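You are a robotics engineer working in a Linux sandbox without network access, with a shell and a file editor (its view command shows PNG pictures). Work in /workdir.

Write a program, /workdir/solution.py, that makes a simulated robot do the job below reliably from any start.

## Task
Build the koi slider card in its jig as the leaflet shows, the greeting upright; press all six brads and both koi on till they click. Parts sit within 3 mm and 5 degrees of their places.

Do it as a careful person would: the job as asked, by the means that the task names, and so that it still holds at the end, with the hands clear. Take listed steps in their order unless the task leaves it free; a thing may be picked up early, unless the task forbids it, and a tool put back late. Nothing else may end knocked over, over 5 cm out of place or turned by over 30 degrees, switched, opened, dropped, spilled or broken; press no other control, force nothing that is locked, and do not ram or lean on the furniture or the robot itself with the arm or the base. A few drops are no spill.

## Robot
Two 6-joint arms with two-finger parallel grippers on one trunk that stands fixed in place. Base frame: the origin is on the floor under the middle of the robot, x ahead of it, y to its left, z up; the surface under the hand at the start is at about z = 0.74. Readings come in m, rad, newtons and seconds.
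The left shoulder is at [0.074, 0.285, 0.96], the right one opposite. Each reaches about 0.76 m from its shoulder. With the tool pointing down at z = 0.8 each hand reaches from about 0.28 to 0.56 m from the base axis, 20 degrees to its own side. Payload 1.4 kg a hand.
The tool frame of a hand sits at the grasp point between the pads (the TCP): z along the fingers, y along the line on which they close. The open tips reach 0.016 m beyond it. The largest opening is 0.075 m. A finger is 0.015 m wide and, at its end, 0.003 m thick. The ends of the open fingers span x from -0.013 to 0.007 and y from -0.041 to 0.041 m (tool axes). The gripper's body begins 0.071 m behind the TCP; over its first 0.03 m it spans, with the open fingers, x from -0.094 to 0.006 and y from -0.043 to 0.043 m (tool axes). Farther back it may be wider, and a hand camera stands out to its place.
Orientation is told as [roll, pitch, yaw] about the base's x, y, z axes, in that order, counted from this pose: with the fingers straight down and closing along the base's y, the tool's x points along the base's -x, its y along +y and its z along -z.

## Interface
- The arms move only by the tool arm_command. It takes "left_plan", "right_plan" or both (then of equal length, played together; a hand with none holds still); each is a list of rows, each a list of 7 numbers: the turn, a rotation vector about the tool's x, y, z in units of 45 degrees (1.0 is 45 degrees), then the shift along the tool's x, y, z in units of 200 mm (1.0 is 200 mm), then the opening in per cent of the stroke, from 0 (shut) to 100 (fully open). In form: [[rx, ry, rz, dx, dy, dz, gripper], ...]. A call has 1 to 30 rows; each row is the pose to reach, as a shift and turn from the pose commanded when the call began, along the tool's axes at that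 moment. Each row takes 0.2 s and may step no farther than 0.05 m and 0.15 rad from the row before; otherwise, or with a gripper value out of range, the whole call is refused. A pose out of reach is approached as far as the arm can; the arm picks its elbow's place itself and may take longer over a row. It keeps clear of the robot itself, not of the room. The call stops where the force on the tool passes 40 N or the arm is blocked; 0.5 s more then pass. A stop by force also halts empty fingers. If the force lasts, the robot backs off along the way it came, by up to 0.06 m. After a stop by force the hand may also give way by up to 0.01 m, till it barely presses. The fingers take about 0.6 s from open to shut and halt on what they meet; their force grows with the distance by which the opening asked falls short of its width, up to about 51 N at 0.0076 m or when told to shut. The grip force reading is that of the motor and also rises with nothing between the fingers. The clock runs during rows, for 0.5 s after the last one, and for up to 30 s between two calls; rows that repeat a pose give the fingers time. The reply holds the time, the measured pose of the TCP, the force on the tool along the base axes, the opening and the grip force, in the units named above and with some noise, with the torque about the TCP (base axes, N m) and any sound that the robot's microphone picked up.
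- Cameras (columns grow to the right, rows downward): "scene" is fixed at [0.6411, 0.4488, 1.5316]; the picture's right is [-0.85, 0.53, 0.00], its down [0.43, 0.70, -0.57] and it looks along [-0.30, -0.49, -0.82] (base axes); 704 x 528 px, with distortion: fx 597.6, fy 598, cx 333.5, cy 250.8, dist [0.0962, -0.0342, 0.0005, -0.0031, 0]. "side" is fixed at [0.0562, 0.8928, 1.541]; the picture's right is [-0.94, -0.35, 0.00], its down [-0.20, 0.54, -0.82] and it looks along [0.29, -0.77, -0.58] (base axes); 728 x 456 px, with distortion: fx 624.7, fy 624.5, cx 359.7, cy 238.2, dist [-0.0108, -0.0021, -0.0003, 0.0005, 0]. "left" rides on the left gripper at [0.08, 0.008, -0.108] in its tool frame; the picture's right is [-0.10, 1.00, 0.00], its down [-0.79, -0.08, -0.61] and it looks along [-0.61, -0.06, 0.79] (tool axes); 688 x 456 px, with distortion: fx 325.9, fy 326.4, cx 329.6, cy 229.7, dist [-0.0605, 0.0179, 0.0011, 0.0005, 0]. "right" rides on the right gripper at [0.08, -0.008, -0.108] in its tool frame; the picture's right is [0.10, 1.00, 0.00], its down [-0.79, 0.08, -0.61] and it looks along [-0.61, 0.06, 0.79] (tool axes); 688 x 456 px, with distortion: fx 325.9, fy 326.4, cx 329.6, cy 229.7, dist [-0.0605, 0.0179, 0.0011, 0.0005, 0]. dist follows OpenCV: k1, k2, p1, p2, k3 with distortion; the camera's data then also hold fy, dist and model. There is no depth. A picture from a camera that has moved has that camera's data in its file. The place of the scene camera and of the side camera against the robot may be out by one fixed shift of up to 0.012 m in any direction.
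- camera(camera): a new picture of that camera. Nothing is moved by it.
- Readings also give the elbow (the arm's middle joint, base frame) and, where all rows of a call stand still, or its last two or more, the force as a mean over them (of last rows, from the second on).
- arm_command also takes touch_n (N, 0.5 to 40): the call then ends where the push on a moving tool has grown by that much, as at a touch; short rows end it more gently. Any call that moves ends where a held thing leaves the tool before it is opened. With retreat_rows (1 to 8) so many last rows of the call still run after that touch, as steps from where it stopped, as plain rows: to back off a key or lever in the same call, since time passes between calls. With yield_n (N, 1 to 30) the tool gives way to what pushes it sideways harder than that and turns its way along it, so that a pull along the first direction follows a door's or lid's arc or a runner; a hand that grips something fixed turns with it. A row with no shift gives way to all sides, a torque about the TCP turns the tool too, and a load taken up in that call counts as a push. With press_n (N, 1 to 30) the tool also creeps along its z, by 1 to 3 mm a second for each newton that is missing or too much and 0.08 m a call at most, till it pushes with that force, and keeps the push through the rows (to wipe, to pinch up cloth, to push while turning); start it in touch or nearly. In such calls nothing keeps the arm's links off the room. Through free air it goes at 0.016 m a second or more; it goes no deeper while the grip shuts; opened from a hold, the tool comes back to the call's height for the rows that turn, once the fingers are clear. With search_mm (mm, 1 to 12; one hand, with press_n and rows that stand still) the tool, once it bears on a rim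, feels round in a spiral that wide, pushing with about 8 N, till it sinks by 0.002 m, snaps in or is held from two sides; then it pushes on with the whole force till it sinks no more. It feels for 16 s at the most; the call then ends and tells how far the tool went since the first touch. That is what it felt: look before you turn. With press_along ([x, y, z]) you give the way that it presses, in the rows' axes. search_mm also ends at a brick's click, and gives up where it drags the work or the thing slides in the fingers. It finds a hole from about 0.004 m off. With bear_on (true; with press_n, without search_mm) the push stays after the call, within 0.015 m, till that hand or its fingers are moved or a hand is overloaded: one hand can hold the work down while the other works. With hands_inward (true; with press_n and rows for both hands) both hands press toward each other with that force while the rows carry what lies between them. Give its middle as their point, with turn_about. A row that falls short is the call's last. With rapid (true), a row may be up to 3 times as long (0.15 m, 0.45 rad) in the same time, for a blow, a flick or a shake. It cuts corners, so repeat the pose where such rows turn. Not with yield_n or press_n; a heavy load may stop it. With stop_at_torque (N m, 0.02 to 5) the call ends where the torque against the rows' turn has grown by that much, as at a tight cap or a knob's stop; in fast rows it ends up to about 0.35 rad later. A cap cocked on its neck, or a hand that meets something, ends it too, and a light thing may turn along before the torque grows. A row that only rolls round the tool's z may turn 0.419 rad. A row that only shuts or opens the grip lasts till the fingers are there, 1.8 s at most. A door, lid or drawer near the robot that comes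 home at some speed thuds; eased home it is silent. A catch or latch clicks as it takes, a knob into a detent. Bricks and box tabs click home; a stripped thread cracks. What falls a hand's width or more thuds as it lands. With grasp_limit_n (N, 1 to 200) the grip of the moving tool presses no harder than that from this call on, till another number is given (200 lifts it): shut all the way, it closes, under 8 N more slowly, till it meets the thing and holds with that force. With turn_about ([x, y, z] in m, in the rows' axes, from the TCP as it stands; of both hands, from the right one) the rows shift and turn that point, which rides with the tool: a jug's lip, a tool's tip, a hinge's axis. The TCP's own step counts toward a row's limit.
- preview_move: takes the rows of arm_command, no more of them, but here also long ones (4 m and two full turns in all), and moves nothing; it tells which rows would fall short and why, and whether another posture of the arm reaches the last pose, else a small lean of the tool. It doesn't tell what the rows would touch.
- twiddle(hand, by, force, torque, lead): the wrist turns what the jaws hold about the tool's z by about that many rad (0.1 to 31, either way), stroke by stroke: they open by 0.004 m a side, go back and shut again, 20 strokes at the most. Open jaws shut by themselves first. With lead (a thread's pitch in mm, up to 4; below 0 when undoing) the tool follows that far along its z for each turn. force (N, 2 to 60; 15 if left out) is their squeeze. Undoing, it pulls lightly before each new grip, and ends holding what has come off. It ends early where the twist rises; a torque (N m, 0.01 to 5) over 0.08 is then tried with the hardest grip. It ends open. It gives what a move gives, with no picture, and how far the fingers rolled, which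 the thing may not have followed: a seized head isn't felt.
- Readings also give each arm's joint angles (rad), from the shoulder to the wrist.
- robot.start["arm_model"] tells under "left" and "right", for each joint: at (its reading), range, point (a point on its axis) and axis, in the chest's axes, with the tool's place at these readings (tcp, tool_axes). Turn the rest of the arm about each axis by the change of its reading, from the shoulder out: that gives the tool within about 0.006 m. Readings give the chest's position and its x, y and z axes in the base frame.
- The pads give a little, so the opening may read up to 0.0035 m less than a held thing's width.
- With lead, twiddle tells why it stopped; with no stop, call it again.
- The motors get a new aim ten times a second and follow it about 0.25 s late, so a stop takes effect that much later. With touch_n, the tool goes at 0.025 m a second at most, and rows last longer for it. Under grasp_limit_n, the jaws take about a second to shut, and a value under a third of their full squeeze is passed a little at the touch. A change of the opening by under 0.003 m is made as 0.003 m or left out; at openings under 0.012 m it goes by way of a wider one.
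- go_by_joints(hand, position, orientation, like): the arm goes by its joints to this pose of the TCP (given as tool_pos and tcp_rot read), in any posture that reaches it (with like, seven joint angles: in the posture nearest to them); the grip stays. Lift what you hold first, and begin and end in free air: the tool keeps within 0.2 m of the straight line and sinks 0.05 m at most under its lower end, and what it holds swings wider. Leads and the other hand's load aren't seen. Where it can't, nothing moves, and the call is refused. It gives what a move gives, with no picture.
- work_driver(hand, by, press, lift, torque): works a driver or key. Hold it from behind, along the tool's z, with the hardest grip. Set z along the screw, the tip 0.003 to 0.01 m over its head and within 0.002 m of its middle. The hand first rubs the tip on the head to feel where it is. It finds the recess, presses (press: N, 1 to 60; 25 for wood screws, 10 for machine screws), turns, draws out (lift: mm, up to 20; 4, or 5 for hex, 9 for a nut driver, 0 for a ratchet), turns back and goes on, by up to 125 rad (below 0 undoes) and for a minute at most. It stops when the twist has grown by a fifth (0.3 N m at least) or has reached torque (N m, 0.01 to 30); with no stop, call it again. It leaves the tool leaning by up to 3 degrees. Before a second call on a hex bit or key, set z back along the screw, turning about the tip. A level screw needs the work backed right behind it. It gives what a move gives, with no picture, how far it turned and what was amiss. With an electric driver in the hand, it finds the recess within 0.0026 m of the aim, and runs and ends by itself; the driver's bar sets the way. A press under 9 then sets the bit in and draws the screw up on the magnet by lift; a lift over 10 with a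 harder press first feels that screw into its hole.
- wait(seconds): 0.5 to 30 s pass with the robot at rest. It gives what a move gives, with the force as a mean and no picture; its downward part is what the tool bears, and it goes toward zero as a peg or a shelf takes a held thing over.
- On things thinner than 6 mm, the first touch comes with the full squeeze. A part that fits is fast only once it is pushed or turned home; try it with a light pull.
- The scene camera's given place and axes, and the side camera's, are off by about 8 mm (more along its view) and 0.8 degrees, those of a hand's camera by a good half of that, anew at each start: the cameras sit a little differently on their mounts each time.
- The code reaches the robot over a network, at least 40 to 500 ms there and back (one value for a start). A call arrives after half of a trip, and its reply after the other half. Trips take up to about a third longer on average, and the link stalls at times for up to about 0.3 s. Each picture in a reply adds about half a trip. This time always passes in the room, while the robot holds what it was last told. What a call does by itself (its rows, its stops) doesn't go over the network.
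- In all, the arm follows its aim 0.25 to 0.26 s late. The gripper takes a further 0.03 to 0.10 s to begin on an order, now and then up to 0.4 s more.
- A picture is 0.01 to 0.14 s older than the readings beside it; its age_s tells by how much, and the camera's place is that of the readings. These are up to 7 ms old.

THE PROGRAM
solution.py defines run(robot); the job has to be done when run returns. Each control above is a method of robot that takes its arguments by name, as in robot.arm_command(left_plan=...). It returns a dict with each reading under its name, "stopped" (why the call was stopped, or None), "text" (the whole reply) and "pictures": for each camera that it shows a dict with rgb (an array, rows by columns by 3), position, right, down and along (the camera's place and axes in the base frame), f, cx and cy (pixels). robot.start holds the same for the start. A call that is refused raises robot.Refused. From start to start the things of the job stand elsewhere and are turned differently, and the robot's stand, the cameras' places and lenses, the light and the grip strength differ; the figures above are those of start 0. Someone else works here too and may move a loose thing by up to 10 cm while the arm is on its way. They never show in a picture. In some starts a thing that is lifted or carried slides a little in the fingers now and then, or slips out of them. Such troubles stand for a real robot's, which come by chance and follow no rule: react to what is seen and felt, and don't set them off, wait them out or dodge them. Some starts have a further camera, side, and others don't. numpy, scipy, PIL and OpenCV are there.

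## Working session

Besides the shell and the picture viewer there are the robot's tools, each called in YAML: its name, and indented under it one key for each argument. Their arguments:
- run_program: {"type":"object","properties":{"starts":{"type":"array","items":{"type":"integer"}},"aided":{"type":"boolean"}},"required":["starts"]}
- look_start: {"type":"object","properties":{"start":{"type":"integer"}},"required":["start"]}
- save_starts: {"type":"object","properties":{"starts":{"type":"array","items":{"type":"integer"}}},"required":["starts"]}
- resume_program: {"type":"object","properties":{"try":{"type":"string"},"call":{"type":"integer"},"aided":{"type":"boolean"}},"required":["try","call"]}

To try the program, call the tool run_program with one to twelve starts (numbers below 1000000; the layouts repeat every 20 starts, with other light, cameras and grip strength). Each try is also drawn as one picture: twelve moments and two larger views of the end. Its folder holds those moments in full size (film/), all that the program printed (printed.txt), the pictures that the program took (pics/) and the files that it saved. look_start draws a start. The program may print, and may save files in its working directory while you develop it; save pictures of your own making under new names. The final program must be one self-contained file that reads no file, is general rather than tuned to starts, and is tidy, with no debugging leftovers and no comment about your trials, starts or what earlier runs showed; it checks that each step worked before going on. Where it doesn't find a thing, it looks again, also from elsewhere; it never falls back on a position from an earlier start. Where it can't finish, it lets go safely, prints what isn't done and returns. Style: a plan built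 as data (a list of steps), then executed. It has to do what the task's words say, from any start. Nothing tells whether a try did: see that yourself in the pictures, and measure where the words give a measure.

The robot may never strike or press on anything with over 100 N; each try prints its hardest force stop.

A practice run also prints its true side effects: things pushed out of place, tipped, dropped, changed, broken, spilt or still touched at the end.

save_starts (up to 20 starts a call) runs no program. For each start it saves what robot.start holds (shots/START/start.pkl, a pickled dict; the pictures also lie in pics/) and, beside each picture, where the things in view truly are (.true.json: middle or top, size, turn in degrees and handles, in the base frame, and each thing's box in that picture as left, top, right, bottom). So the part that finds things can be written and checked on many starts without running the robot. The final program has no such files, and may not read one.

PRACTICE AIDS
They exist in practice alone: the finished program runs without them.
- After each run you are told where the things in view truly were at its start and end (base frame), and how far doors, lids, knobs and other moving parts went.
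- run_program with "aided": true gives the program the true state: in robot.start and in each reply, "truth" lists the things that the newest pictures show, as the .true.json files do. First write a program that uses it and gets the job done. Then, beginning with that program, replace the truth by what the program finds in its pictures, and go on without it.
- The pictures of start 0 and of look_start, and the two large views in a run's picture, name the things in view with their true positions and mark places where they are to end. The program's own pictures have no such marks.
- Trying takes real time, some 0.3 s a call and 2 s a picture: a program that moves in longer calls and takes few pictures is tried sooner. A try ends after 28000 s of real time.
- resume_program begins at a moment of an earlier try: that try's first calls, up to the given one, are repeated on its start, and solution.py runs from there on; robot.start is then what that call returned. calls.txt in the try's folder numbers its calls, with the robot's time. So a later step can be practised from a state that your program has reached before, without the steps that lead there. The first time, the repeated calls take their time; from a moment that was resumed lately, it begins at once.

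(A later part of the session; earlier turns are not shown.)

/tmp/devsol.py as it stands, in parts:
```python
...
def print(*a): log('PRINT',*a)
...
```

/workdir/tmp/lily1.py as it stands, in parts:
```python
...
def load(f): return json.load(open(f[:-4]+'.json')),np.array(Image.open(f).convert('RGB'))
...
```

run_program:
  starts: [360,361,362,367,368,369,370,372,373,374,375,379]
  aided: false

```text
start 360: the program ran to its end; ended at 1823 s after 913 calls; force stops 0; side effects: none; picture: runs/065_start360/film.png
truly, at the start (base frame, m): black spacer strip middle [0.559, -0.3, 0.761], turned -90.0 degrees; black spacer strip middle [0.511, -0.3, 0.761], turned -90.0 degrees; black spacer strip middle [0.463, -0.3, 0.761], turned -90.0 degrees; mint green inked band middle [0.472, 0.19, 0.76], turned -90.0 degrees; teal inked band middle [0.397, 0.19, 0.76], turned -90.0 degrees; blue inked band middle [0.547, 0.19, 0.76], turned -90.0 degrees; greeting banner middle [0.327, 0.19, 0.76], turned -90.0 degrees; lily pad middle [0.327, -0.245, 0.76], turned -90.0 degrees; white slider middle [0.383, -0.036, 0.755], turned -130.0 degrees; lily pad middle [0.327, -0.345, 0.76], turned -90.0 degrees; white slider middle [0.382, 0.015, 0.755], turned 57.0 degrees; orange koi middle [0.397, -0.242, 0.761], turned -90.0 degrees; orange koi middle [0.397, -0.342, 0.761], turned -90.0 degrees; gold brad middle [0.39, -0.174, 0.754], turned -125.0 degrees; gold brad middle [0.598, 0.039, 0.745], turned -145.0 degrees; gold brad middle [0.313, -0.137, 0.754], turned -117.0 degrees
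truly, at the end (base frame, m): black spacer strip middle [0.443, -0.055, 0.754], turned -90.0 degrees; black spacer strip middle [0.488, -0.055, 0.754], turned -90.0 degrees; black spacer strip middle [0.532, -0.054, 0.754], turned -90.0 degrees; mint green inked band middle [0.532, -0.054, 0.757], turned -90.0 degrees; teal inked band middle [0.488, -0.055, 0.757], turned -90.0 degrees; blue inked band middle [0.444, -0.055, 0.757], turned -90.0 degrees; greeting banner middle [0.443, -0.054, 0.76], turned -90.0 degrees; lily pad middle [0.532, 0.019, 0.76], turned -90.0 degrees; white slider middle [0.51, -0.054, 0.758], turned 21.0 degrees; lily pad middle [0.532, -0.128, 0.76], turned -90.0 degrees; white slider middle [0.466, -0.055, 0.758], turned -18.0 degrees; orange koi middle [0.466, -0.052, 0.764], turned -90.0 degrees; orange koi middle [0.51, -0.052, 0.764], turned -92.0 degrees; gold brad middle [0.488, 0.02, 0.765], turned 54.0 degrees; gold brad middle [0.444, -0.128, 0.768], turned 140.0 degrees; gold brad middle [0.532, 0.02, 0.768], turned -87.0 degrees
press brad on the middle right pin: the brad is not where it was

start 361: the program ran to its end; ended at 1922 s after 1042 calls; force stops 0; side effects: none; picture: runs/065_start361/film.png
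truly, at the start (base frame, m): black spacer strip middle [0.559, -0.15, 0.761], turned -90.0 degrees; black spacer strip middle [0.511, -0.15, 0.761], turned -90.0 degrees; black spacer strip middle [0.463, -0.15, 0.761], turned -90.0 degrees; mint green inked band middle [0.472, 0.34, 0.76], turned -90.0 degrees; teal inked band middle [0.397, 0.34, 0.76], turned -90.0 degrees; blue inked band middle [0.547, 0.34, 0.76], turned -90.0 degrees; greeting banner middle [0.327, 0.34, 0.76], turned -90.0 degrees; lily pad middle [0.327, -0.095, 0.76], turned -90.0 degrees; white slider middle [0.437, 0.221, 0.755], turned -16.0 degrees; lily pad middle [0.327, -0.195, 0.76], turned -90.0 degrees; white slider middle [0.373, 0.09, 0.755], turned 66.0 degrees; orange koi middle [0.397, -0.092, 0.761], turned -90.0 degrees; orange koi middle [0.397, -0.192, 0.761], turned -90.0 degrees; gold brad middle [0.288, 0.333, 0.754], turned 72.0 degrees; gold brad middle [0.381, 0.017, 0.754], turned -43.0 degrees; gold brad middle [0.579, 0.181, 0.754], turned -36.0 degrees
truly, at the end (base frame, m): black spacer strip middle [0.443, 0.095, 0.754], turned -90.0 degrees; black spacer strip middle [0.487, 0.094, 0.754], turned -90.0 degrees; black spacer strip middle [0.532, 0.094, 0.754], turned -90.0 degrees; mint green inked band middle [0.532, 0.094, 0.757], turned -90.0 degrees; teal inked band middle [0.487, 0.094, 0.757], turned -90.0 degrees; blue inked band middle [0.443, 0.094, 0.757], turned -90.0 degrees; greeting banner middle [0.443, 0.094, 0.76], turned -90.0 degrees; lily pad middle [0.531, 0.169, 0.76], turned -90.0 degrees; white slider middle [0.509, 0.095, 0.758], turned -90.0 degrees; lily pad middle [0.532, 0.021, 0.76], turned -91.0 degrees; white slider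 middle [0.466, 0.094, 0.758], turned 78.0 degrees; orange koi middle [0.509, 0.097, 0.764], turned -90.0 degrees; orange koi middle [0.466, 0.096, 0.764], turned -90.0 degrees; gold brad middle [0.531, 0.021, 0.768], turned -77.0 degrees; gold brad middle [0.531, 0.169, 0.768], turned -73.0 degrees; gold brad middle [0.487, 0.021, 0.765], turned -82.0 degrees
press brad on the near left pin: the brad does not click
press koi on the far slider: the koi does not click

start 362: the program ran to its end; ended at 1693 s after 892 calls; force stops 0; side effects: none; picture: runs/065_start362/film.png
truly, at the start (base frame, m): black spacer strip middle [0.459, -0.3, 0.761], turned -90.0 degrees; black spacer strip middle [0.411, -0.3, 0.761], turned -90.0 degrees; black spacer strip middle [0.363, -0.3, 0.761], turned -90.0 degrees; mint green inked band middle [0.372, 0.19, 0.76], turned -90.0 degrees; teal inked band middle [0.297, 0.19, 0.76], turned -90.0 degrees; blue inked band middle [0.447, 0.19, 0.76], turned -90.0 degrees; greeting banner middle [0.227, 0.19, 0.76], turned -90.0 degrees; lily pad middle [0.227, -0.245, 0.76], turned -90.0 degrees; white slider middle [0.27, 0.017, 0.755], turned 124.0 degrees; lily pad middle [0.227, -0.345, 0.76], turned -90.0 degrees; white slider middle [0.27, -0.095, 0.755], turned -90.0 degrees; orange koi middle [0.297, -0.242, 0.761], turned -90.0 degrees; orange koi middle [0.297, -0.342, 0.761], turned -90.0 degrees; gold brad middle [0.169, -0.03, 0.745], turned -104.0 degrees; gold brad middle [0.182, -0.296, 0.754], turned -109.0 degrees; gold brad middle [0.221, -0.101, 0.754], turned 60.0 degrees
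truly, at the end (base frame, m): black spacer strip middle [0.342, -0.054, 0.754], turned -90.0 degrees; black spacer strip middle [0.386, -0.054, 0.754], turned -90.0 degrees; black spacer strip middle [0.431, -0.054, 0.754], turned -90.0 degrees; mint green inked band middle [0.431, -0.055, 0.757], turned -90.0 degrees; teal inked band middle [0.386, -0.054, 0.757], turned -90.0 degrees; blue inked band middle [0.342, -0.055, 0.757], turned -90.0 degrees; greeting banner middle [0.342, -0.054, 0.76], turned -90.0 degrees; lily pad middle [0.43, -0.128, 0.76], turned -90.0 degrees; white slider middle [0.363, -0.055, 0.758], turned 111.0 degrees; lily pad middle [0.431, 0.019, 0.76], turned -91.0 degrees; white slider middle [0.407, -0.055, 0.758], turned -105.0 degrees; orange koi middle [0.363, -0.052, 0.764], turned -90.0 degrees; orange koi middle [0.407, -0.053, 0.764], turned -90.0 degrees; gold brad middle [0.343, -0.128, 0.768], turned -134.0 degrees; gold brad middle [0.387, -0.128, 0.765], turned -154.0 degrees; gold brad middle [0.387, 0.02, 0.765], turned -15.0 degrees
press brad on the far left pin: the brad is not where it was
press brad on the near right pin: the right arm was stopped (out of reach)
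press koi on the far slider: the koi is not where it was

start 367: the program ran to its end; ended at 1434 s after 892 calls; force stops 0; side effects: none; picture: runs/065_start367/film.png
truly, at the start (base frame, m): black spacer strip middle [0.559, -0.25, 0.761], turned -90.0 degrees; black spacer strip middle [0.511, -0.25, 0.761], turned -90.0 degrees; black spacer strip middle [0.463, -0.25, 0.761], turned -90.0 degrees; mint green inked band middle [0.472, 0.24, 0.76], turned -90.0 degrees; teal inked band middle [0.397, 0.24, 0.76], turned -90.0 degrees; blue inked band middle [0.547, 0.24, 0.76], turned -90.0 degrees; greeting banner middle [0.327, 0.24, 0.76], turned -90.0 degrees; lily pad middle [0.327, -0.195, 0.76], turned -90.0 degrees; white slider middle [0.376, -0.004, 0.755], turned -80.0 degrees; lily pad middle [0.327, -0.295, 0.76], turned -90.0 degrees; white slider middle [0.371, 0.116, 0.755], turned 54.0 degrees; orange koi middle [0.397, -0.192, 0.761], turned -90.0 degrees; orange koi middle [0.397, -0.292, 0.761], turned -90.0 degrees; gold brad middle [0.26, 0.156, 0.745], turned 17.0 degrees; gold brad middle [0.265, -0.024, 0.745], turned 124.0 degrees; gold brad middle [0.268, 0.365, 0.745], turned 74.0 degrees
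truly, at the end (base frame, m): black spacer strip middle [0.443, -0.004, 0.754], turned -90.0 degrees; black spacer strip middle [0.532, -0.005, 0.754], turned -90.0 degrees; black spacer strip middle [0.487, -0.005, 0.754], turned -90.0 degrees; mint green inked band middle [0.532, -0.005, 0.757], turned -90.0 degrees; teal inked band middle [0.487, -0.005, 0.757], turned -90.0 degrees; blue inked band middle [0.443, -0.005, 0.757], turned -90.0 degrees; greeting banner middle [0.443, -0.005, 0.76], turned -90.0 degrees; lily pad middle [0.532, 0.069, 0.76], turned -90.0 degrees; white slider middle [0.508, -0.004, 0.758], turned -49.0 degrees; lily pad middle [0.532, -0.078, 0.76], turned -90.0 degrees; white slider middle [0.465, -0.004, 0.758], turned 129.0 degrees; orange koi middle [0.465, -0.001, 0.764], turned -90.0 degrees; orange koi middle [0.508, -0.002, 0.764], turned -87.0 degrees; gold brad middle [0.443, -0.079, 0.768], turned 111.0 degrees; gold brad middle [0.443, 0.069, 0.768], turned 138.0 degrees; gold brad middle [0.531, 0.069, 0.768], turned 179.0 degrees

start 368: the program ran to its end; ended at 1669 s after 916 calls; force stops 0; side effects: none; picture: runs/065_start368/film.png
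truly, at the start (base frame, m): black spacer strip middle [0.609, -0.25, 0.761], turned -90.0 degrees; black spacer strip middle [0.561, -0.25, 0.761], turned -90.0 degrees; black spacer strip middle [0.513, -0.25, 0.761], turned -90.0 degrees; mint green inked band middle [0.522, 0.24, 0.76], turned -90.0 degrees; teal inked band middle [0.447, 0.24, 0.76], turned -90.0 degrees; blue inked band middle [0.597, 0.24, 0.76], turned -90.0 degrees; greeting banner middle [0.377, 0.24, 0.76], turned -90.0 degrees; lily pad middle [0.377, -0.195, 0.76], turned -90.0 degrees; white slider middle [0.42, 0.035, 0.755], turned -90.0 degrees; lily pad middle [0.377, -0.295, 0.76], turned -90.0 degrees; white slider middle [0.435, 0.082, 0.755], turned 39.0 degrees; orange koi middle [0.447, -0.192, 0.761], turned -90.0 degrees; orange koi middle [0.447, -0.292, 0.761], turned -90.0 degrees; gold brad middle [0.372, 0.009, 0.754], turned 165.0 degrees; gold brad middle [0.34, 0.217, 0.754], turned -29.0 degrees; gold brad middle [0.331, -0.104, 0.754], turned 149.0 degrees
truly, at the end (base frame, m): black spacer strip middle [0.493, -0.005, 0.754], turned -90.0 degrees; black spacer strip middle [0.538, -0.005, 0.754], turned -90.0 degrees; black spacer strip middle [0.582, -0.005, 0.754], turned -90.0 degrees; mint green inked band middle [0.582, -0.005, 0.757], turned -90.0 degrees; teal inked band middle [0.538, -0.005, 0.757], turned -90.0 degrees; blue inked band middle [0.493, -0.005, 0.757], turned -90.0 degrees; greeting banner middle [0.493, -0.004, 0.76], turned -90.0 degrees; lily pad middle [0.581, 0.07, 0.76], turned -90.0 degrees; white slider middle [0.559, -0.005, 0.758], turned -122.0 degrees; lily pad middle [0.582, -0.079, 0.76], turned -90.0 degrees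; white slider middle [0.515, -0.006, 0.758], turned 24.0 degrees; orange koi middle [0.515, -0.004, 0.764], turned -90.0 degrees; orange koi middle [0.559, -0.003, 0.764], turned -89.0 degrees; gold brad middle [0.582, 0.069, 0.768], turned 179.0 degrees; gold brad middle [0.538, 0.069, 0.765], turned -89.0 degrees; gold brad middle [0.582, -0.079, 0.768], turned -86.0 degrees
press brad on the far right pin: the brad is not where it was

start 369: the program ran to its end; ended at 1534 s after 1003 calls; force stops 0; side effects: none; picture: runs/065_start369/film.png
truly, at the start (base frame, m): black spacer strip middle [0.609, -0.1, 0.761], turned -90.0 degrees; black spacer strip middle [0.561, -0.1, 0.761], turned -90.0 degrees; black spacer strip middle [0.513, -0.1, 0.761], turned -90.0 degrees; mint green inked band middle [0.522, 0.39, 0.76], turned -90.0 degrees; teal inked band middle [0.447, 0.39, 0.76], turned -90.0 degrees; blue inked band middle [0.597, 0.39, 0.76], turned -90.0 degrees; greeting banner middle [0.377, 0.39, 0.76], turned -90.0 degrees; lily pad middle [0.377, -0.045, 0.76], turned -90.0 degrees; white slider middle [0.437, 0.223, 0.755], turned 17.0 degrees; lily pad middle [0.377, -0.145, 0.76], turned -90.0 degrees; white slider middle [0.42, 0.105, 0.755], turned -90.0 degrees; orange koi middle [0.447, -0.042, 0.761], turned -90.0 degrees; orange koi middle [0.447, -0.142, 0.761], turned -90.0 degrees; gold brad middle [0.318, 0.266, 0.749], turned 120.0 degrees; gold brad middle [0.379, 0.175, 0.754], turned 165.0 degrees; gold brad middle [0.33, -0.071, 0.754], turned -134.0 degrees
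truly, at the end (base frame, m): black spacer strip middle [0.493, 0.144, 0.754], turned -90.0 degrees; black spacer strip middle [0.538, 0.144, 0.754], turned -90.0 degrees; black spacer strip middle [0.582, 0.145, 0.754], turned -90.0 degrees; mint green inked band middle [0.582, 0.144, 0.757], turned -90.0 degrees; teal inked band middle [0.538, 0.144, 0.757], turned -90.0 degrees; blue inked band middle [0.493, 0.145, 0.757], turned -90.0 degrees; greeting banner middle [0.494, 0.144, 0.76], turned -90.0 degrees; lily pad middle [0.582, 0.219, 0.76], turned -90.0 degrees; white slider middle [0.516, 0.144, 0.758], turned -42.0 degrees; lily pad middle [0.582, 0.071, 0.76], turned -90.0 degrees; white slider middle [0.559, 0.145, 0.758], turned 32.0 degrees; orange koi middle [0.559, 0.148, 0.764], turned -90.0 degrees; orange koi middle [0.516, 0.146, 0.764], turned -91.0 degrees; gold brad middle [0.494, 0.071, 0.768], turned -180.0 degrees; gold brad middle [0.581, 0.219, 0.768], turned -75.0 degrees; gold brad middle [0.537, 0.219, 0.765], turned -29.0 degrees

start 370: the program ran to its end; ended at 1440 s after 879 calls; force stops 0; side effects: none; picture: runs/065_start370/film.png
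truly, at the start (base frame, m): black spacer strip middle [0.609, -0.15, 0.761], turned -90.0 degrees; black spacer strip middle [0.561, -0.15, 0.761], turned -90.0 degrees; black spacer strip middle [0.513, -0.15, 0.761], turned -90.0 degrees; mint green inked band middle [0.522, 0.34, 0.76], turned -90.0 degrees; teal inked band middle [0.447, 0.34, 0.76], turned -90.0 degrees; blue inked band middle [0.597, 0.34, 0.76], turned -90.0 degrees; greeting banner middle [0.377, 0.34, 0.76], turned -90.0 degrees; lily pad middle [0.377, -0.095, 0.76], turned -90.0 degrees; white slider middle [0.471, 0.217, 0.755], turned 87.0 degrees; lily pad middle [0.377, -0.195, 0.76], turned -90.0 degrees; white slider middle [0.424, 0.2, 0.755], turned 141.0 degrees; orange koi middle [0.447, -0.092, 0.761], turned -90.0 degrees; orange koi middle [0.447, -0.192, 0.761], turned -90.0 degrees; gold brad middle [0.312, 0.014, 0.745], turned 26.0 degrees; gold brad middle [0.441, 0.015, 0.754], turned 126.0 degrees; gold brad middle [0.328, 0.3, 0.754], turned 139.0 degrees
truly, at the end (base frame, m): black spacer strip middle [0.493, 0.096, 0.754], turned -90.0 degrees; black spacer strip middle [0.538, 0.095, 0.754], turned -90.0 degrees; black spacer strip middle [0.582, 0.095, 0.754], turned -90.0 degrees; mint green inked band middle [0.582, 0.095, 0.757], turned -90.0 degrees; teal inked band middle [0.537, 0.095, 0.757], turned -90.0 degrees; blue inked band middle [0.493, 0.095, 0.757], turned -90.0 degrees; greeting banner middle [0.493, 0.095, 0.76], turned -90.0 degrees; lily pad middle [0.582, 0.17, 0.76], turned -90.0 degrees; white slider middle [0.514, 0.096, 0.758], turned -180.0 degrees; lily pad middle [0.582, 0.021, 0.76], turned -89.0 degrees; white slider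 middle [0.56, 0.096, 0.758], turned -171.0 degrees; orange koi middle [0.56, 0.098, 0.764], turned -91.0 degrees; orange koi middle [0.514, 0.098, 0.764], turned -88.0 degrees; gold brad middle [0.537, 0.169, 0.765], turned 100.0 degrees; gold brad middle [0.537, 0.021, 0.765], turned -11.0 degrees; gold brad middle [0.581, 0.17, 0.768], turned -116.0 degrees

start 372: the program ran to its end; ended at 1556 s after 978 calls; force stops 0; side effects: none; picture: runs/065_start372/film.png
truly, at the start (base frame, m): black spacer strip middle [0.559, -0.2, 0.761], turned -90.0 degrees; black spacer strip middle [0.511, -0.2, 0.761], turned -90.0 degrees; black spacer strip middle [0.463, -0.2, 0.761], turned -90.0 degrees; mint green inked band middle [0.472, 0.29, 0.76], turned -90.0 degrees; teal inked band middle [0.397, 0.29, 0.76], turned -90.0 degrees; blue inked band middle [0.547, 0.29, 0.76], turned -90.0 degrees; greeting banner middle [0.327, 0.29, 0.76], turned -90.0 degrees; lily pad middle [0.327, -0.145, 0.76], turned -90.0 degrees; white slider middle [0.391, 0.158, 0.755], turned 1.0 degrees; lily pad middle [0.327, -0.245, 0.76], turned -90.0 degrees; white slider middle [0.371, 0.117, 0.755], turned 75.0 degrees; orange koi middle [0.397, -0.142, 0.761], turned -90.0 degrees; orange koi middle [0.397, -0.242, 0.761], turned -90.0 degrees; gold brad middle [0.295, -0.015, 0.754], turned -146.0 degrees; gold brad middle [0.266, -0.169, 0.745], turned 38.0 degrees; gold brad middle [0.282, -0.063, 0.754], turned 31.0 degrees
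truly, at the end (base frame, m): black spacer strip middle [0.443, 0.045, 0.754], turned -90.0 degrees; black spacer strip middle [0.488, 0.045, 0.754], turned -90.0 degrees; black spacer strip middle [0.531, 0.045, 0.754], turned -90.0 degrees; mint green inked band middle [0.532, 0.045, 0.757], turned -90.0 degrees; teal inked band middle [0.488, 0.045, 0.757], turned -90.0 degrees; blue inked band middle [0.443, 0.044, 0.757], turned -90.0 degrees; greeting banner middle [0.444, 0.044, 0.76], turned -90.0 degrees; lily pad middle [0.531, 0.119, 0.76], turned -90.0 degrees; white slider middle [0.509, 0.044, 0.758], turned -104.0 degrees; lily pad middle [0.532, -0.029, 0.76], turned -90.0 degrees; white slider middle [0.465, 0.043, 0.758], turned 15.0 degrees; orange koi middle [0.465, 0.046, 0.764], turned -91.0 degrees; orange koi middle [0.509, 0.046, 0.764], turned -91.0 degrees; gold brad middle [0.531, 0.119, 0.768], turned 155.0 degrees; gold brad middle [0.487, -0.029, 0.765], turned 176.0 degrees; gold brad middle [0.487, 0.119, 0.765], turned 46.0 degrees
lay slider in the near lane: the slider does not sit right

start 373: the program ran to its end; ended at 1596 s after 886 calls; force stops 0; side effects: none; picture: runs/065_start373/film.png
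truly, at the start (base frame, m): black spacer strip middle [0.559, -0.1, 0.761], turned -90.0 degrees; black spacer strip middle [0.511, -0.1, 0.761], turned -90.0 degrees; black spacer strip middle [0.463, -0.1, 0.761], turned -90.0 degrees; mint green inked band middle [0.472, 0.39, 0.76], turned -90.0 degrees; teal inked band middle [0.397, 0.39, 0.76], turned -90.0 degrees; blue inked band middle [0.547, 0.39, 0.76], turned -90.0 degrees; greeting banner middle [0.327, 0.39, 0.76], turned -90.0 degrees; lily pad middle [0.327, -0.045, 0.76], turned -90.0 degrees; white slider middle [0.37, 0.185, 0.755], turned -90.0 degrees; lily pad middle [0.327, -0.145, 0.76], turned -90.0 degrees; white slider middle [0.375, 0.236, 0.755], turned 152.0 degrees; orange koi middle [0.397, -0.042, 0.761], turned -90.0 degrees; orange koi middle [0.397, -0.142, 0.761], turned -90.0 degrees; gold brad middle [0.6, 0.329, 0.745], turned 76.0 degrees; gold brad middle [0.311, 0.035, 0.754], turned -46.0 degrees; gold brad middle [0.358, -0.085, 0.754], turned 173.0 degrees
truly, at the end (base frame, m): black spacer strip middle [0.443, 0.144, 0.754], turned -90.0 degrees; black spacer strip middle [0.488, 0.144, 0.754], turned -90.0 degrees; black spacer strip middle [0.532, 0.144, 0.754], turned -90.0 degrees; mint green inked band middle [0.532, 0.144, 0.757], turned -90.0 degrees; teal inked band middle [0.488, 0.144, 0.757], turned -90.0 degrees; blue inked band middle [0.443, 0.144, 0.757], turned -90.0 degrees; greeting banner middle [0.443, 0.145, 0.76], turned -90.0 degrees; lily pad middle [0.532, 0.218, 0.76], turned -89.0 degrees; white slider middle [0.466, 0.143, 0.758], turned -90.0 degrees; lily pad middle [0.532, 0.071, 0.76], turned -90.0 degrees; white slider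 middle [0.509, 0.144, 0.758], turned -147.0 degrees; orange koi middle [0.509, 0.147, 0.764], turned -91.0 degrees; orange koi middle [0.466, 0.145, 0.764], turned -90.0 degrees; gold brad middle [0.444, 0.219, 0.768], turned 60.0 degrees; gold brad middle [0.532, 0.219, 0.768], turned 59.0 degrees; gold brad middle [0.488, 0.219, 0.765], turned 129.0 degrees

start 374: the program ran to its end; ended at 1613 s after 888 calls; force stops 0; side effects: none; picture: runs/065_start374/film.png
truly, at the start (base frame, m): black spacer strip middle [0.509, -0.3, 0.761], turned -90.0 degrees; black spacer strip middle [0.461, -0.3, 0.761], turned -90.0 degrees; black spacer strip middle [0.413, -0.3, 0.761], turned -90.0 degrees; mint green inked band middle [0.422, 0.19, 0.76], turned -90.0 degrees; teal inked band middle [0.347, 0.19, 0.76], turned -90.0 degrees; blue inked band middle [0.497, 0.19, 0.76], turned -90.0 degrees; greeting banner middle [0.277, 0.19, 0.76], turned -90.0 degrees; lily pad middle [0.277, -0.245, 0.76], turned -90.0 degrees; white slider middle [0.336, 0.022, 0.755], turned -60.0 degrees; lily pad middle [0.277, -0.345, 0.76], turned -90.0 degrees; white slider middle [0.32, -0.095, 0.755], turned -90.0 degrees; orange koi middle [0.347, -0.242, 0.761], turned -90.0 degrees; orange koi middle [0.347, -0.342, 0.761], turned -90.0 degrees; gold brad middle [0.205, 0.003, 0.745], turned 17.0 degrees; gold brad middle [0.229, -0.061, 0.754], turned -74.0 degrees; gold brad middle [0.33, -0.179, 0.754], turned 6.0 degrees
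truly, at the end (base frame, m): black spacer strip middle [0.393, -0.055, 0.754], turned -90.0 degrees; black spacer strip middle [0.437, -0.055, 0.754], turned -90.0 degrees; black spacer strip middle [0.481, -0.054, 0.754], turned -90.0 degrees; mint green inked band middle [0.481, -0.055, 0.757], turned -90.0 degrees; teal inked band middle [0.437, -0.055, 0.757], turned -90.0 degrees; blue inked band middle [0.394, -0.055, 0.757], turned -90.0 degrees; greeting banner middle [0.392, -0.055, 0.76], turned -90.0 degrees; lily pad middle [0.481, -0.129, 0.76], turned -92.0 degrees; white slider middle [0.459, -0.055, 0.758], turned -19.0 degrees; lily pad middle [0.482, 0.019, 0.76], turned -91.0 degrees; white slider middle [0.415, -0.054, 0.758], turned -103.0 degrees; orange koi middle [0.415, -0.052, 0.764], turned -90.0 degrees; orange koi middle [0.459, -0.053, 0.764], turned -90.0 degrees; gold brad middle [0.393, -0.129, 0.768], turned 24.0 degrees; gold brad middle [0.393, 0.019, 0.768], turned -164.0 degrees; gold brad middle [0.481, -0.129, 0.768], turned -7.0 degrees
press brad on the near right pin: the brad is not where it was

start 375: the program ran to its end; ended at 1341 s after 888 calls; force stops 0; side effects: none; picture: runs/065_start375/film.png
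truly, at the start (base frame, m): black spacer strip middle [0.509, -0.3, 0.761], turned -90.0 degrees; black spacer strip middle [0.461, -0.3, 0.761], turned -90.0 degrees; black spacer strip middle [0.413, -0.3, 0.761], turned -90.0 degrees; mint green inked band middle [0.422, 0.19, 0.76], turned -90.0 degrees; teal inked band middle [0.347, 0.19, 0.76], turned -90.0 degrees; blue inked band middle [0.497, 0.19, 0.76], turned -90.0 degrees; greeting banner middle [0.277, 0.19, 0.76], turned -90.0 degrees; lily pad middle [0.277, -0.245, 0.76], turned -90.0 degrees; white slider middle [0.334, 0.027, 0.755], turned -177.0 degrees; lily pad middle [0.277, -0.345, 0.76], turned -90.0 degrees; white slider middle [0.337, -0.072, 0.755], turned 94.0 degrees; orange koi middle [0.347, -0.242, 0.761], turned -90.0 degrees; orange koi middle [0.347, -0.342, 0.761], turned -90.0 degrees; gold brad middle [0.306, 0.064, 0.754], turned 4.0 degrees; gold brad middle [0.3, -0.014, 0.754], turned 149.0 degrees; gold brad middle [0.211, -0.046, 0.747], turned 91.0 degrees
truly, at the end (base frame, m): black spacer strip middle [0.393, -0.054, 0.754], turned -90.0 degrees; black spacer strip middle [0.436, -0.055, 0.754], turned -90.0 degrees; black spacer strip middle [0.48, -0.055, 0.754], turned -90.0 degrees; mint green inked band middle [0.48, -0.055, 0.757], turned -90.0 degrees; teal inked band middle [0.437, -0.056, 0.757], turned -90.0 degrees; blue inked band middle [0.392, -0.056, 0.757], turned -90.0 degrees; greeting banner middle [0.392, -0.056, 0.76], turned -90.0 degrees; lily pad middle [0.481, 0.019, 0.76], turned -90.0 degrees; white slider middle [0.415, -0.056, 0.758], turned 153.0 degrees; lily pad middle [0.48, -0.128, 0.76], turned -90.0 degrees; white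 slider middle [0.459, -0.054, 0.758], turned 63.0 degrees; orange koi middle [0.415, -0.054, 0.764], turned -91.0 degrees; orange koi middle [0.459, -0.052, 0.764], turned -91.0 degrees; gold brad middle [0.481, 0.019, 0.768], turned -86.0 degrees; gold brad middle [0.437, 0.019, 0.765], turned -150.0 degrees; gold brad middle [0.393, -0.129, 0.768], turned -28.0 degrees

start 379: the program ran to its end; ended at 1377 s after 887 calls; force stops 0; side effects: none; picture: runs/065_start379/film.png
truly, at the start (base frame, m): black spacer strip middle [0.559, -0.15, 0.761], turned -90.0 degrees; black spacer strip middle [0.511, -0.15, 0.761], turned -90.0 degrees; black spacer strip middle [0.463, -0.15, 0.761], turned -90.0 degrees; mint green inked band middle [0.472, 0.34, 0.76], turned -90.0 degrees; teal inked band middle [0.397, 0.34, 0.76], turned -90.0 degrees; blue inked band middle [0.547, 0.34, 0.76], turned -90.0 degrees; greeting banner middle [0.327, 0.34, 0.76], turned -90.0 degrees; lily pad middle [0.327, -0.095, 0.76], turned -90.0 degrees; white slider middle [0.378, 0.154, 0.755], turned 34.0 degrees; lily pad middle [0.327, -0.195, 0.76], turned -90.0 degrees; white slider middle [0.392, 0.201, 0.755], turned -176.0 degrees; orange koi middle [0.397, -0.092, 0.761], turned -90.0 degrees; orange koi middle [0.397, -0.192, 0.761], turned -90.0 degrees; gold brad middle [0.284, 0.241, 0.754], turned -124.0 degrees; gold brad middle [0.256, 0.091, 0.745], turned -47.0 degrees; gold brad middle [0.58, 0.048, 0.754], turned -46.0 degrees
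truly, at the end (base frame, m): black spacer strip middle [0.442, 0.095, 0.754], turned -90.0 degrees; mint green inked band middle [0.531, 0.095, 0.757], turned -90.0 degrees; teal inked band middle [0.487, 0.095, 0.757], turned -90.0 degrees; blue inked band middle [0.443, 0.095, 0.757], turned -90.0 degrees; greeting banner middle [0.444, 0.095, 0.76], turned -90.0 degrees; lily pad middle [0.532, 0.17, 0.76], turned -90.0 degrees; white slider middle [0.465, 0.095, 0.758], turned 51.0 degrees; lily pad middle [0.531, 0.021, 0.76], turned -90.0 degrees; white slider middle [0.509, 0.094, 0.758], turned 79.0 degrees; orange koi middle [0.465, 0.098, 0.764], turned -89.0 degrees; orange koi middle [0.509, 0.096, 0.764], turned -90.0 degrees; gold brad middle [0.531, 0.169, 0.768], turned -34.0 degrees; gold brad middle [0.443, 0.021, 0.768], turned 136.0 degrees; gold brad middle [0.443, 0.169, 0.768], turned -31.0 degrees; gold brad middle [0.487, 0.169, 0.765], turned -47.0 degrees; gold brad middle [0.531, 0.021, 0.768], turned 163.0 degrees
```

```bash
cd /workdir; cp solution.py tmp/sol_065.py; ls runs/065_start379/film runs/065_start379/pics | head -40; ls runs/065_start379/pics | tail -5; grep -l "ends063" tmp/*.py; grep -c "not done" runs/065_*/printed.txt; python3 -c "
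from PIL import Image; print(Image.open('runs/065_start379/film.png').size)"
```

```text
runs/065_start379/film:
00_0s.png
01_47s.png
02_99s.png
03_162s.png
04_228s.png
05_318s.png
06_488s.png
07_669s.png
08_826s.png
09_968s.png
10_1195s.png
11_1377s.png

runs/065_start379/pics:
000_left.json
000_left.png
000_right.json
000_right.png
000_scene.json
000_scene.png
000_side.json
000_side.png
006_left.json
006_left.png
008_left.json
008_left.png
011_left.json
011_left.png
014_left.json
014_left.png
017_left.json
017_left.png
020_left.json
020_left.png
023_left.json
023_left.png
026_left.json
026_left.png
029_left.json
940_right.png
942_right.json
942_right.png
944_right.json
944_right.png
runs/065_start360/printed.txt:0
runs/065_start361/printed.txt:0
runs/065_start362/printed.txt:0
runs/065_start367/printed.txt:0
runs/065_start368/printed.txt:0
runs/065_start369/printed.txt:0
runs/065_start370/printed.txt:0
runs/065_start372/printed.txt:0
runs/065_start373/printed.txt:0
runs/065_start374/printed.txt:0
runs/065_start375/printed.txt:0
runs/065_start379/printed.txt:0
(1280, 1000)
```

View /workdir/runs/065_start379/film.png

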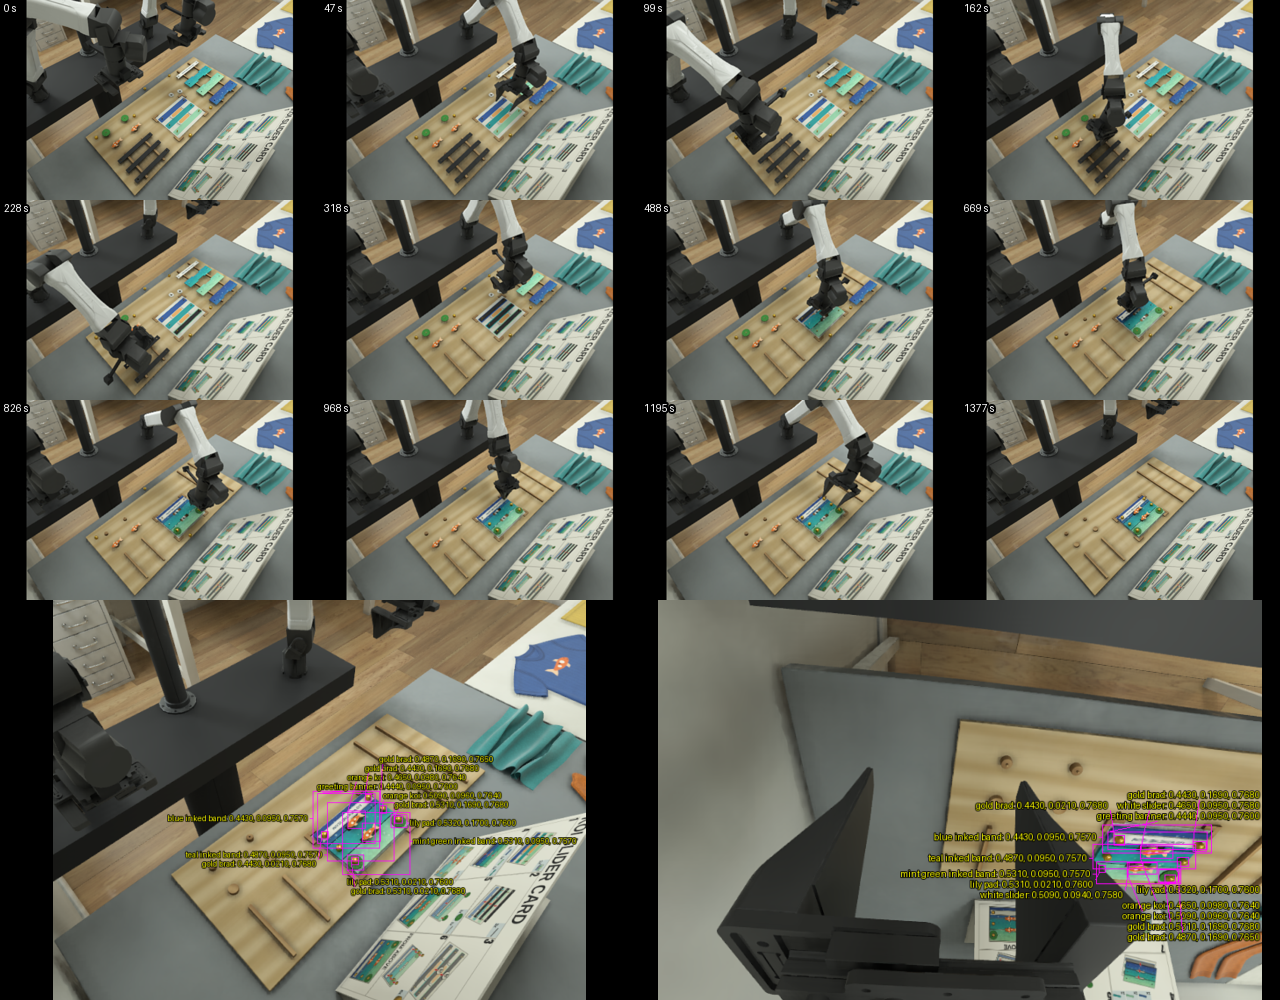

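```bash
cd /workdir; cat > tmp/ends065.py <<'EOF'
import glob, json, numpy as np, cv2
C={360:(.488,-.055),361:(.487,.094),362:(.386,-.054),367:(.487,-.005),368:(.538,-.005),369:(.538,.144),370:(.538,.095),372:(.488,.045),373:(.488,.144),374:(.437,-.055),375:(.437,-.055),379:(.487,.095)}
tiles=[]
for s,(x,y) in C.items():
    fs=sorted(glob.glob(f'runs/065_start{s}/pics/*.json'),key=lambda f:int(f.split('/')[-1].split('_')[0]))
    row=[]
    for f in (fs[-1],fs[-3]):
        d=json.load(open(f)); im=cv2.imread(f[:-5]+'.png')
        u,v=np.meshgrid(np.linspace(.125,-.125,300),np.linspace(.095,-.095,228))
        P=np.stack([x+v,y+u,np.full_like(u,.762)],-1)-np.array(d['position'])
        R=np.array([d['right'],d['down'],d['along']]); q=P@R.T
        a,b=q[...,0]/q[...,2],q[...,1]/q[...,2]; k=d.get('dist',[0,0]); r=a*a+b*b; g=1+k[0]*r+k[1]*r*r
        t=cv2.remap(im,(d['f']*a*g+d['cx']).astype('f4'),(d['f']*b*g+d['cy']).astype('f4'),cv2.INTER_CUBIC)
        cv2.putText(t,f"{s} {f.split('/')[-1][:-5]}",(2,12),0,.42,(0,0,255),1); row.append(t)
    tiles.append(np.hstack(row))
cv2.imwrite('tmp/ends065.png',np.vstack([np.hstack(tiles[i:i+2]) for i in range(0,12,2)]))
EOF
python3 tmp/ends065.py; for s in runs/065_*; do echo $s $(grep -ci click $s/calls.txt) $(grep -ci thud $s/calls.txt); done; tail -3 runs/065_start361/calls.txt | cut -c1-200
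```

```text
runs/065_start360 0 0
runs/065_start361 0 0
runs/065_start362 0 0
runs/065_start367 0 0
runs/065_start368 0 0
runs/065_start369 0 0
runs/065_start370 0 0
runs/065_start372 0 0
runs/065_start373 0 0
runs/065_start374 0 0
runs/065_start375 0 0
runs/065_start379 0 0
1040 1913.7 s camera
1041 1917.7 s arm_command
1042 1922.0 s arm_command
```

View /workdir/tmp/ends065.png

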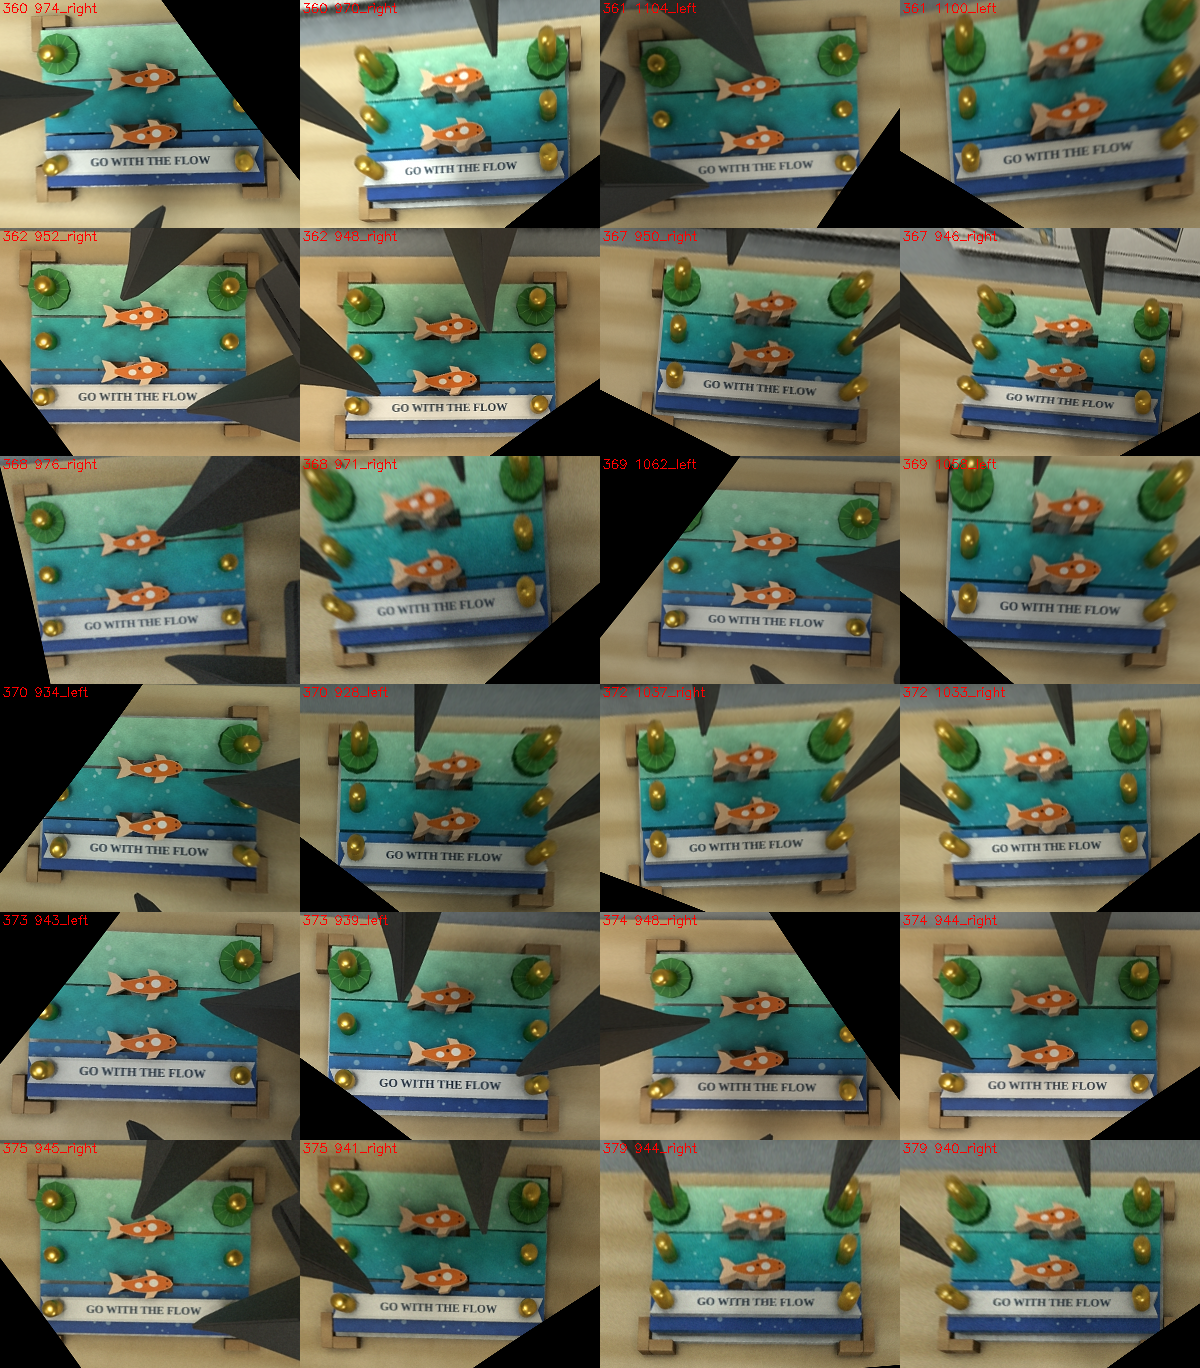

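```bash
cd /workdir; cmp solution.py runs/065_start379/solution.py && echo identical; grep -nE "open\(|pickle|truth|imwrite|imread|np\.load|np\.save" solution.py; grep -nE "^(import|from) " solution.py; cat runs/065_*/printed.txt
```

```text
identical
6:import itertools
7:from contextlib import suppress
8:from dataclasses import dataclass, field, replace
10:import cv2
11:import numpy as np
12:from scipy.optimize import linprog
13:from scipy.spatial.transform import Rotation
press brad on the middle right pin: the brad is not where it was
press brad on the near left pin: the brad does not click
press koi on the far slider: the koi does not click
press brad on the far left pin: the brad is not where it was
press brad on the near right pin: the right arm was stopped (out of reach)
press koi on the far slider: the koi is not where it was
press brad on the far right pin: the brad is not where it was
lay slider in the near lane: the slider does not sit right
press brad on the near right pin: the brad is not where it was
```

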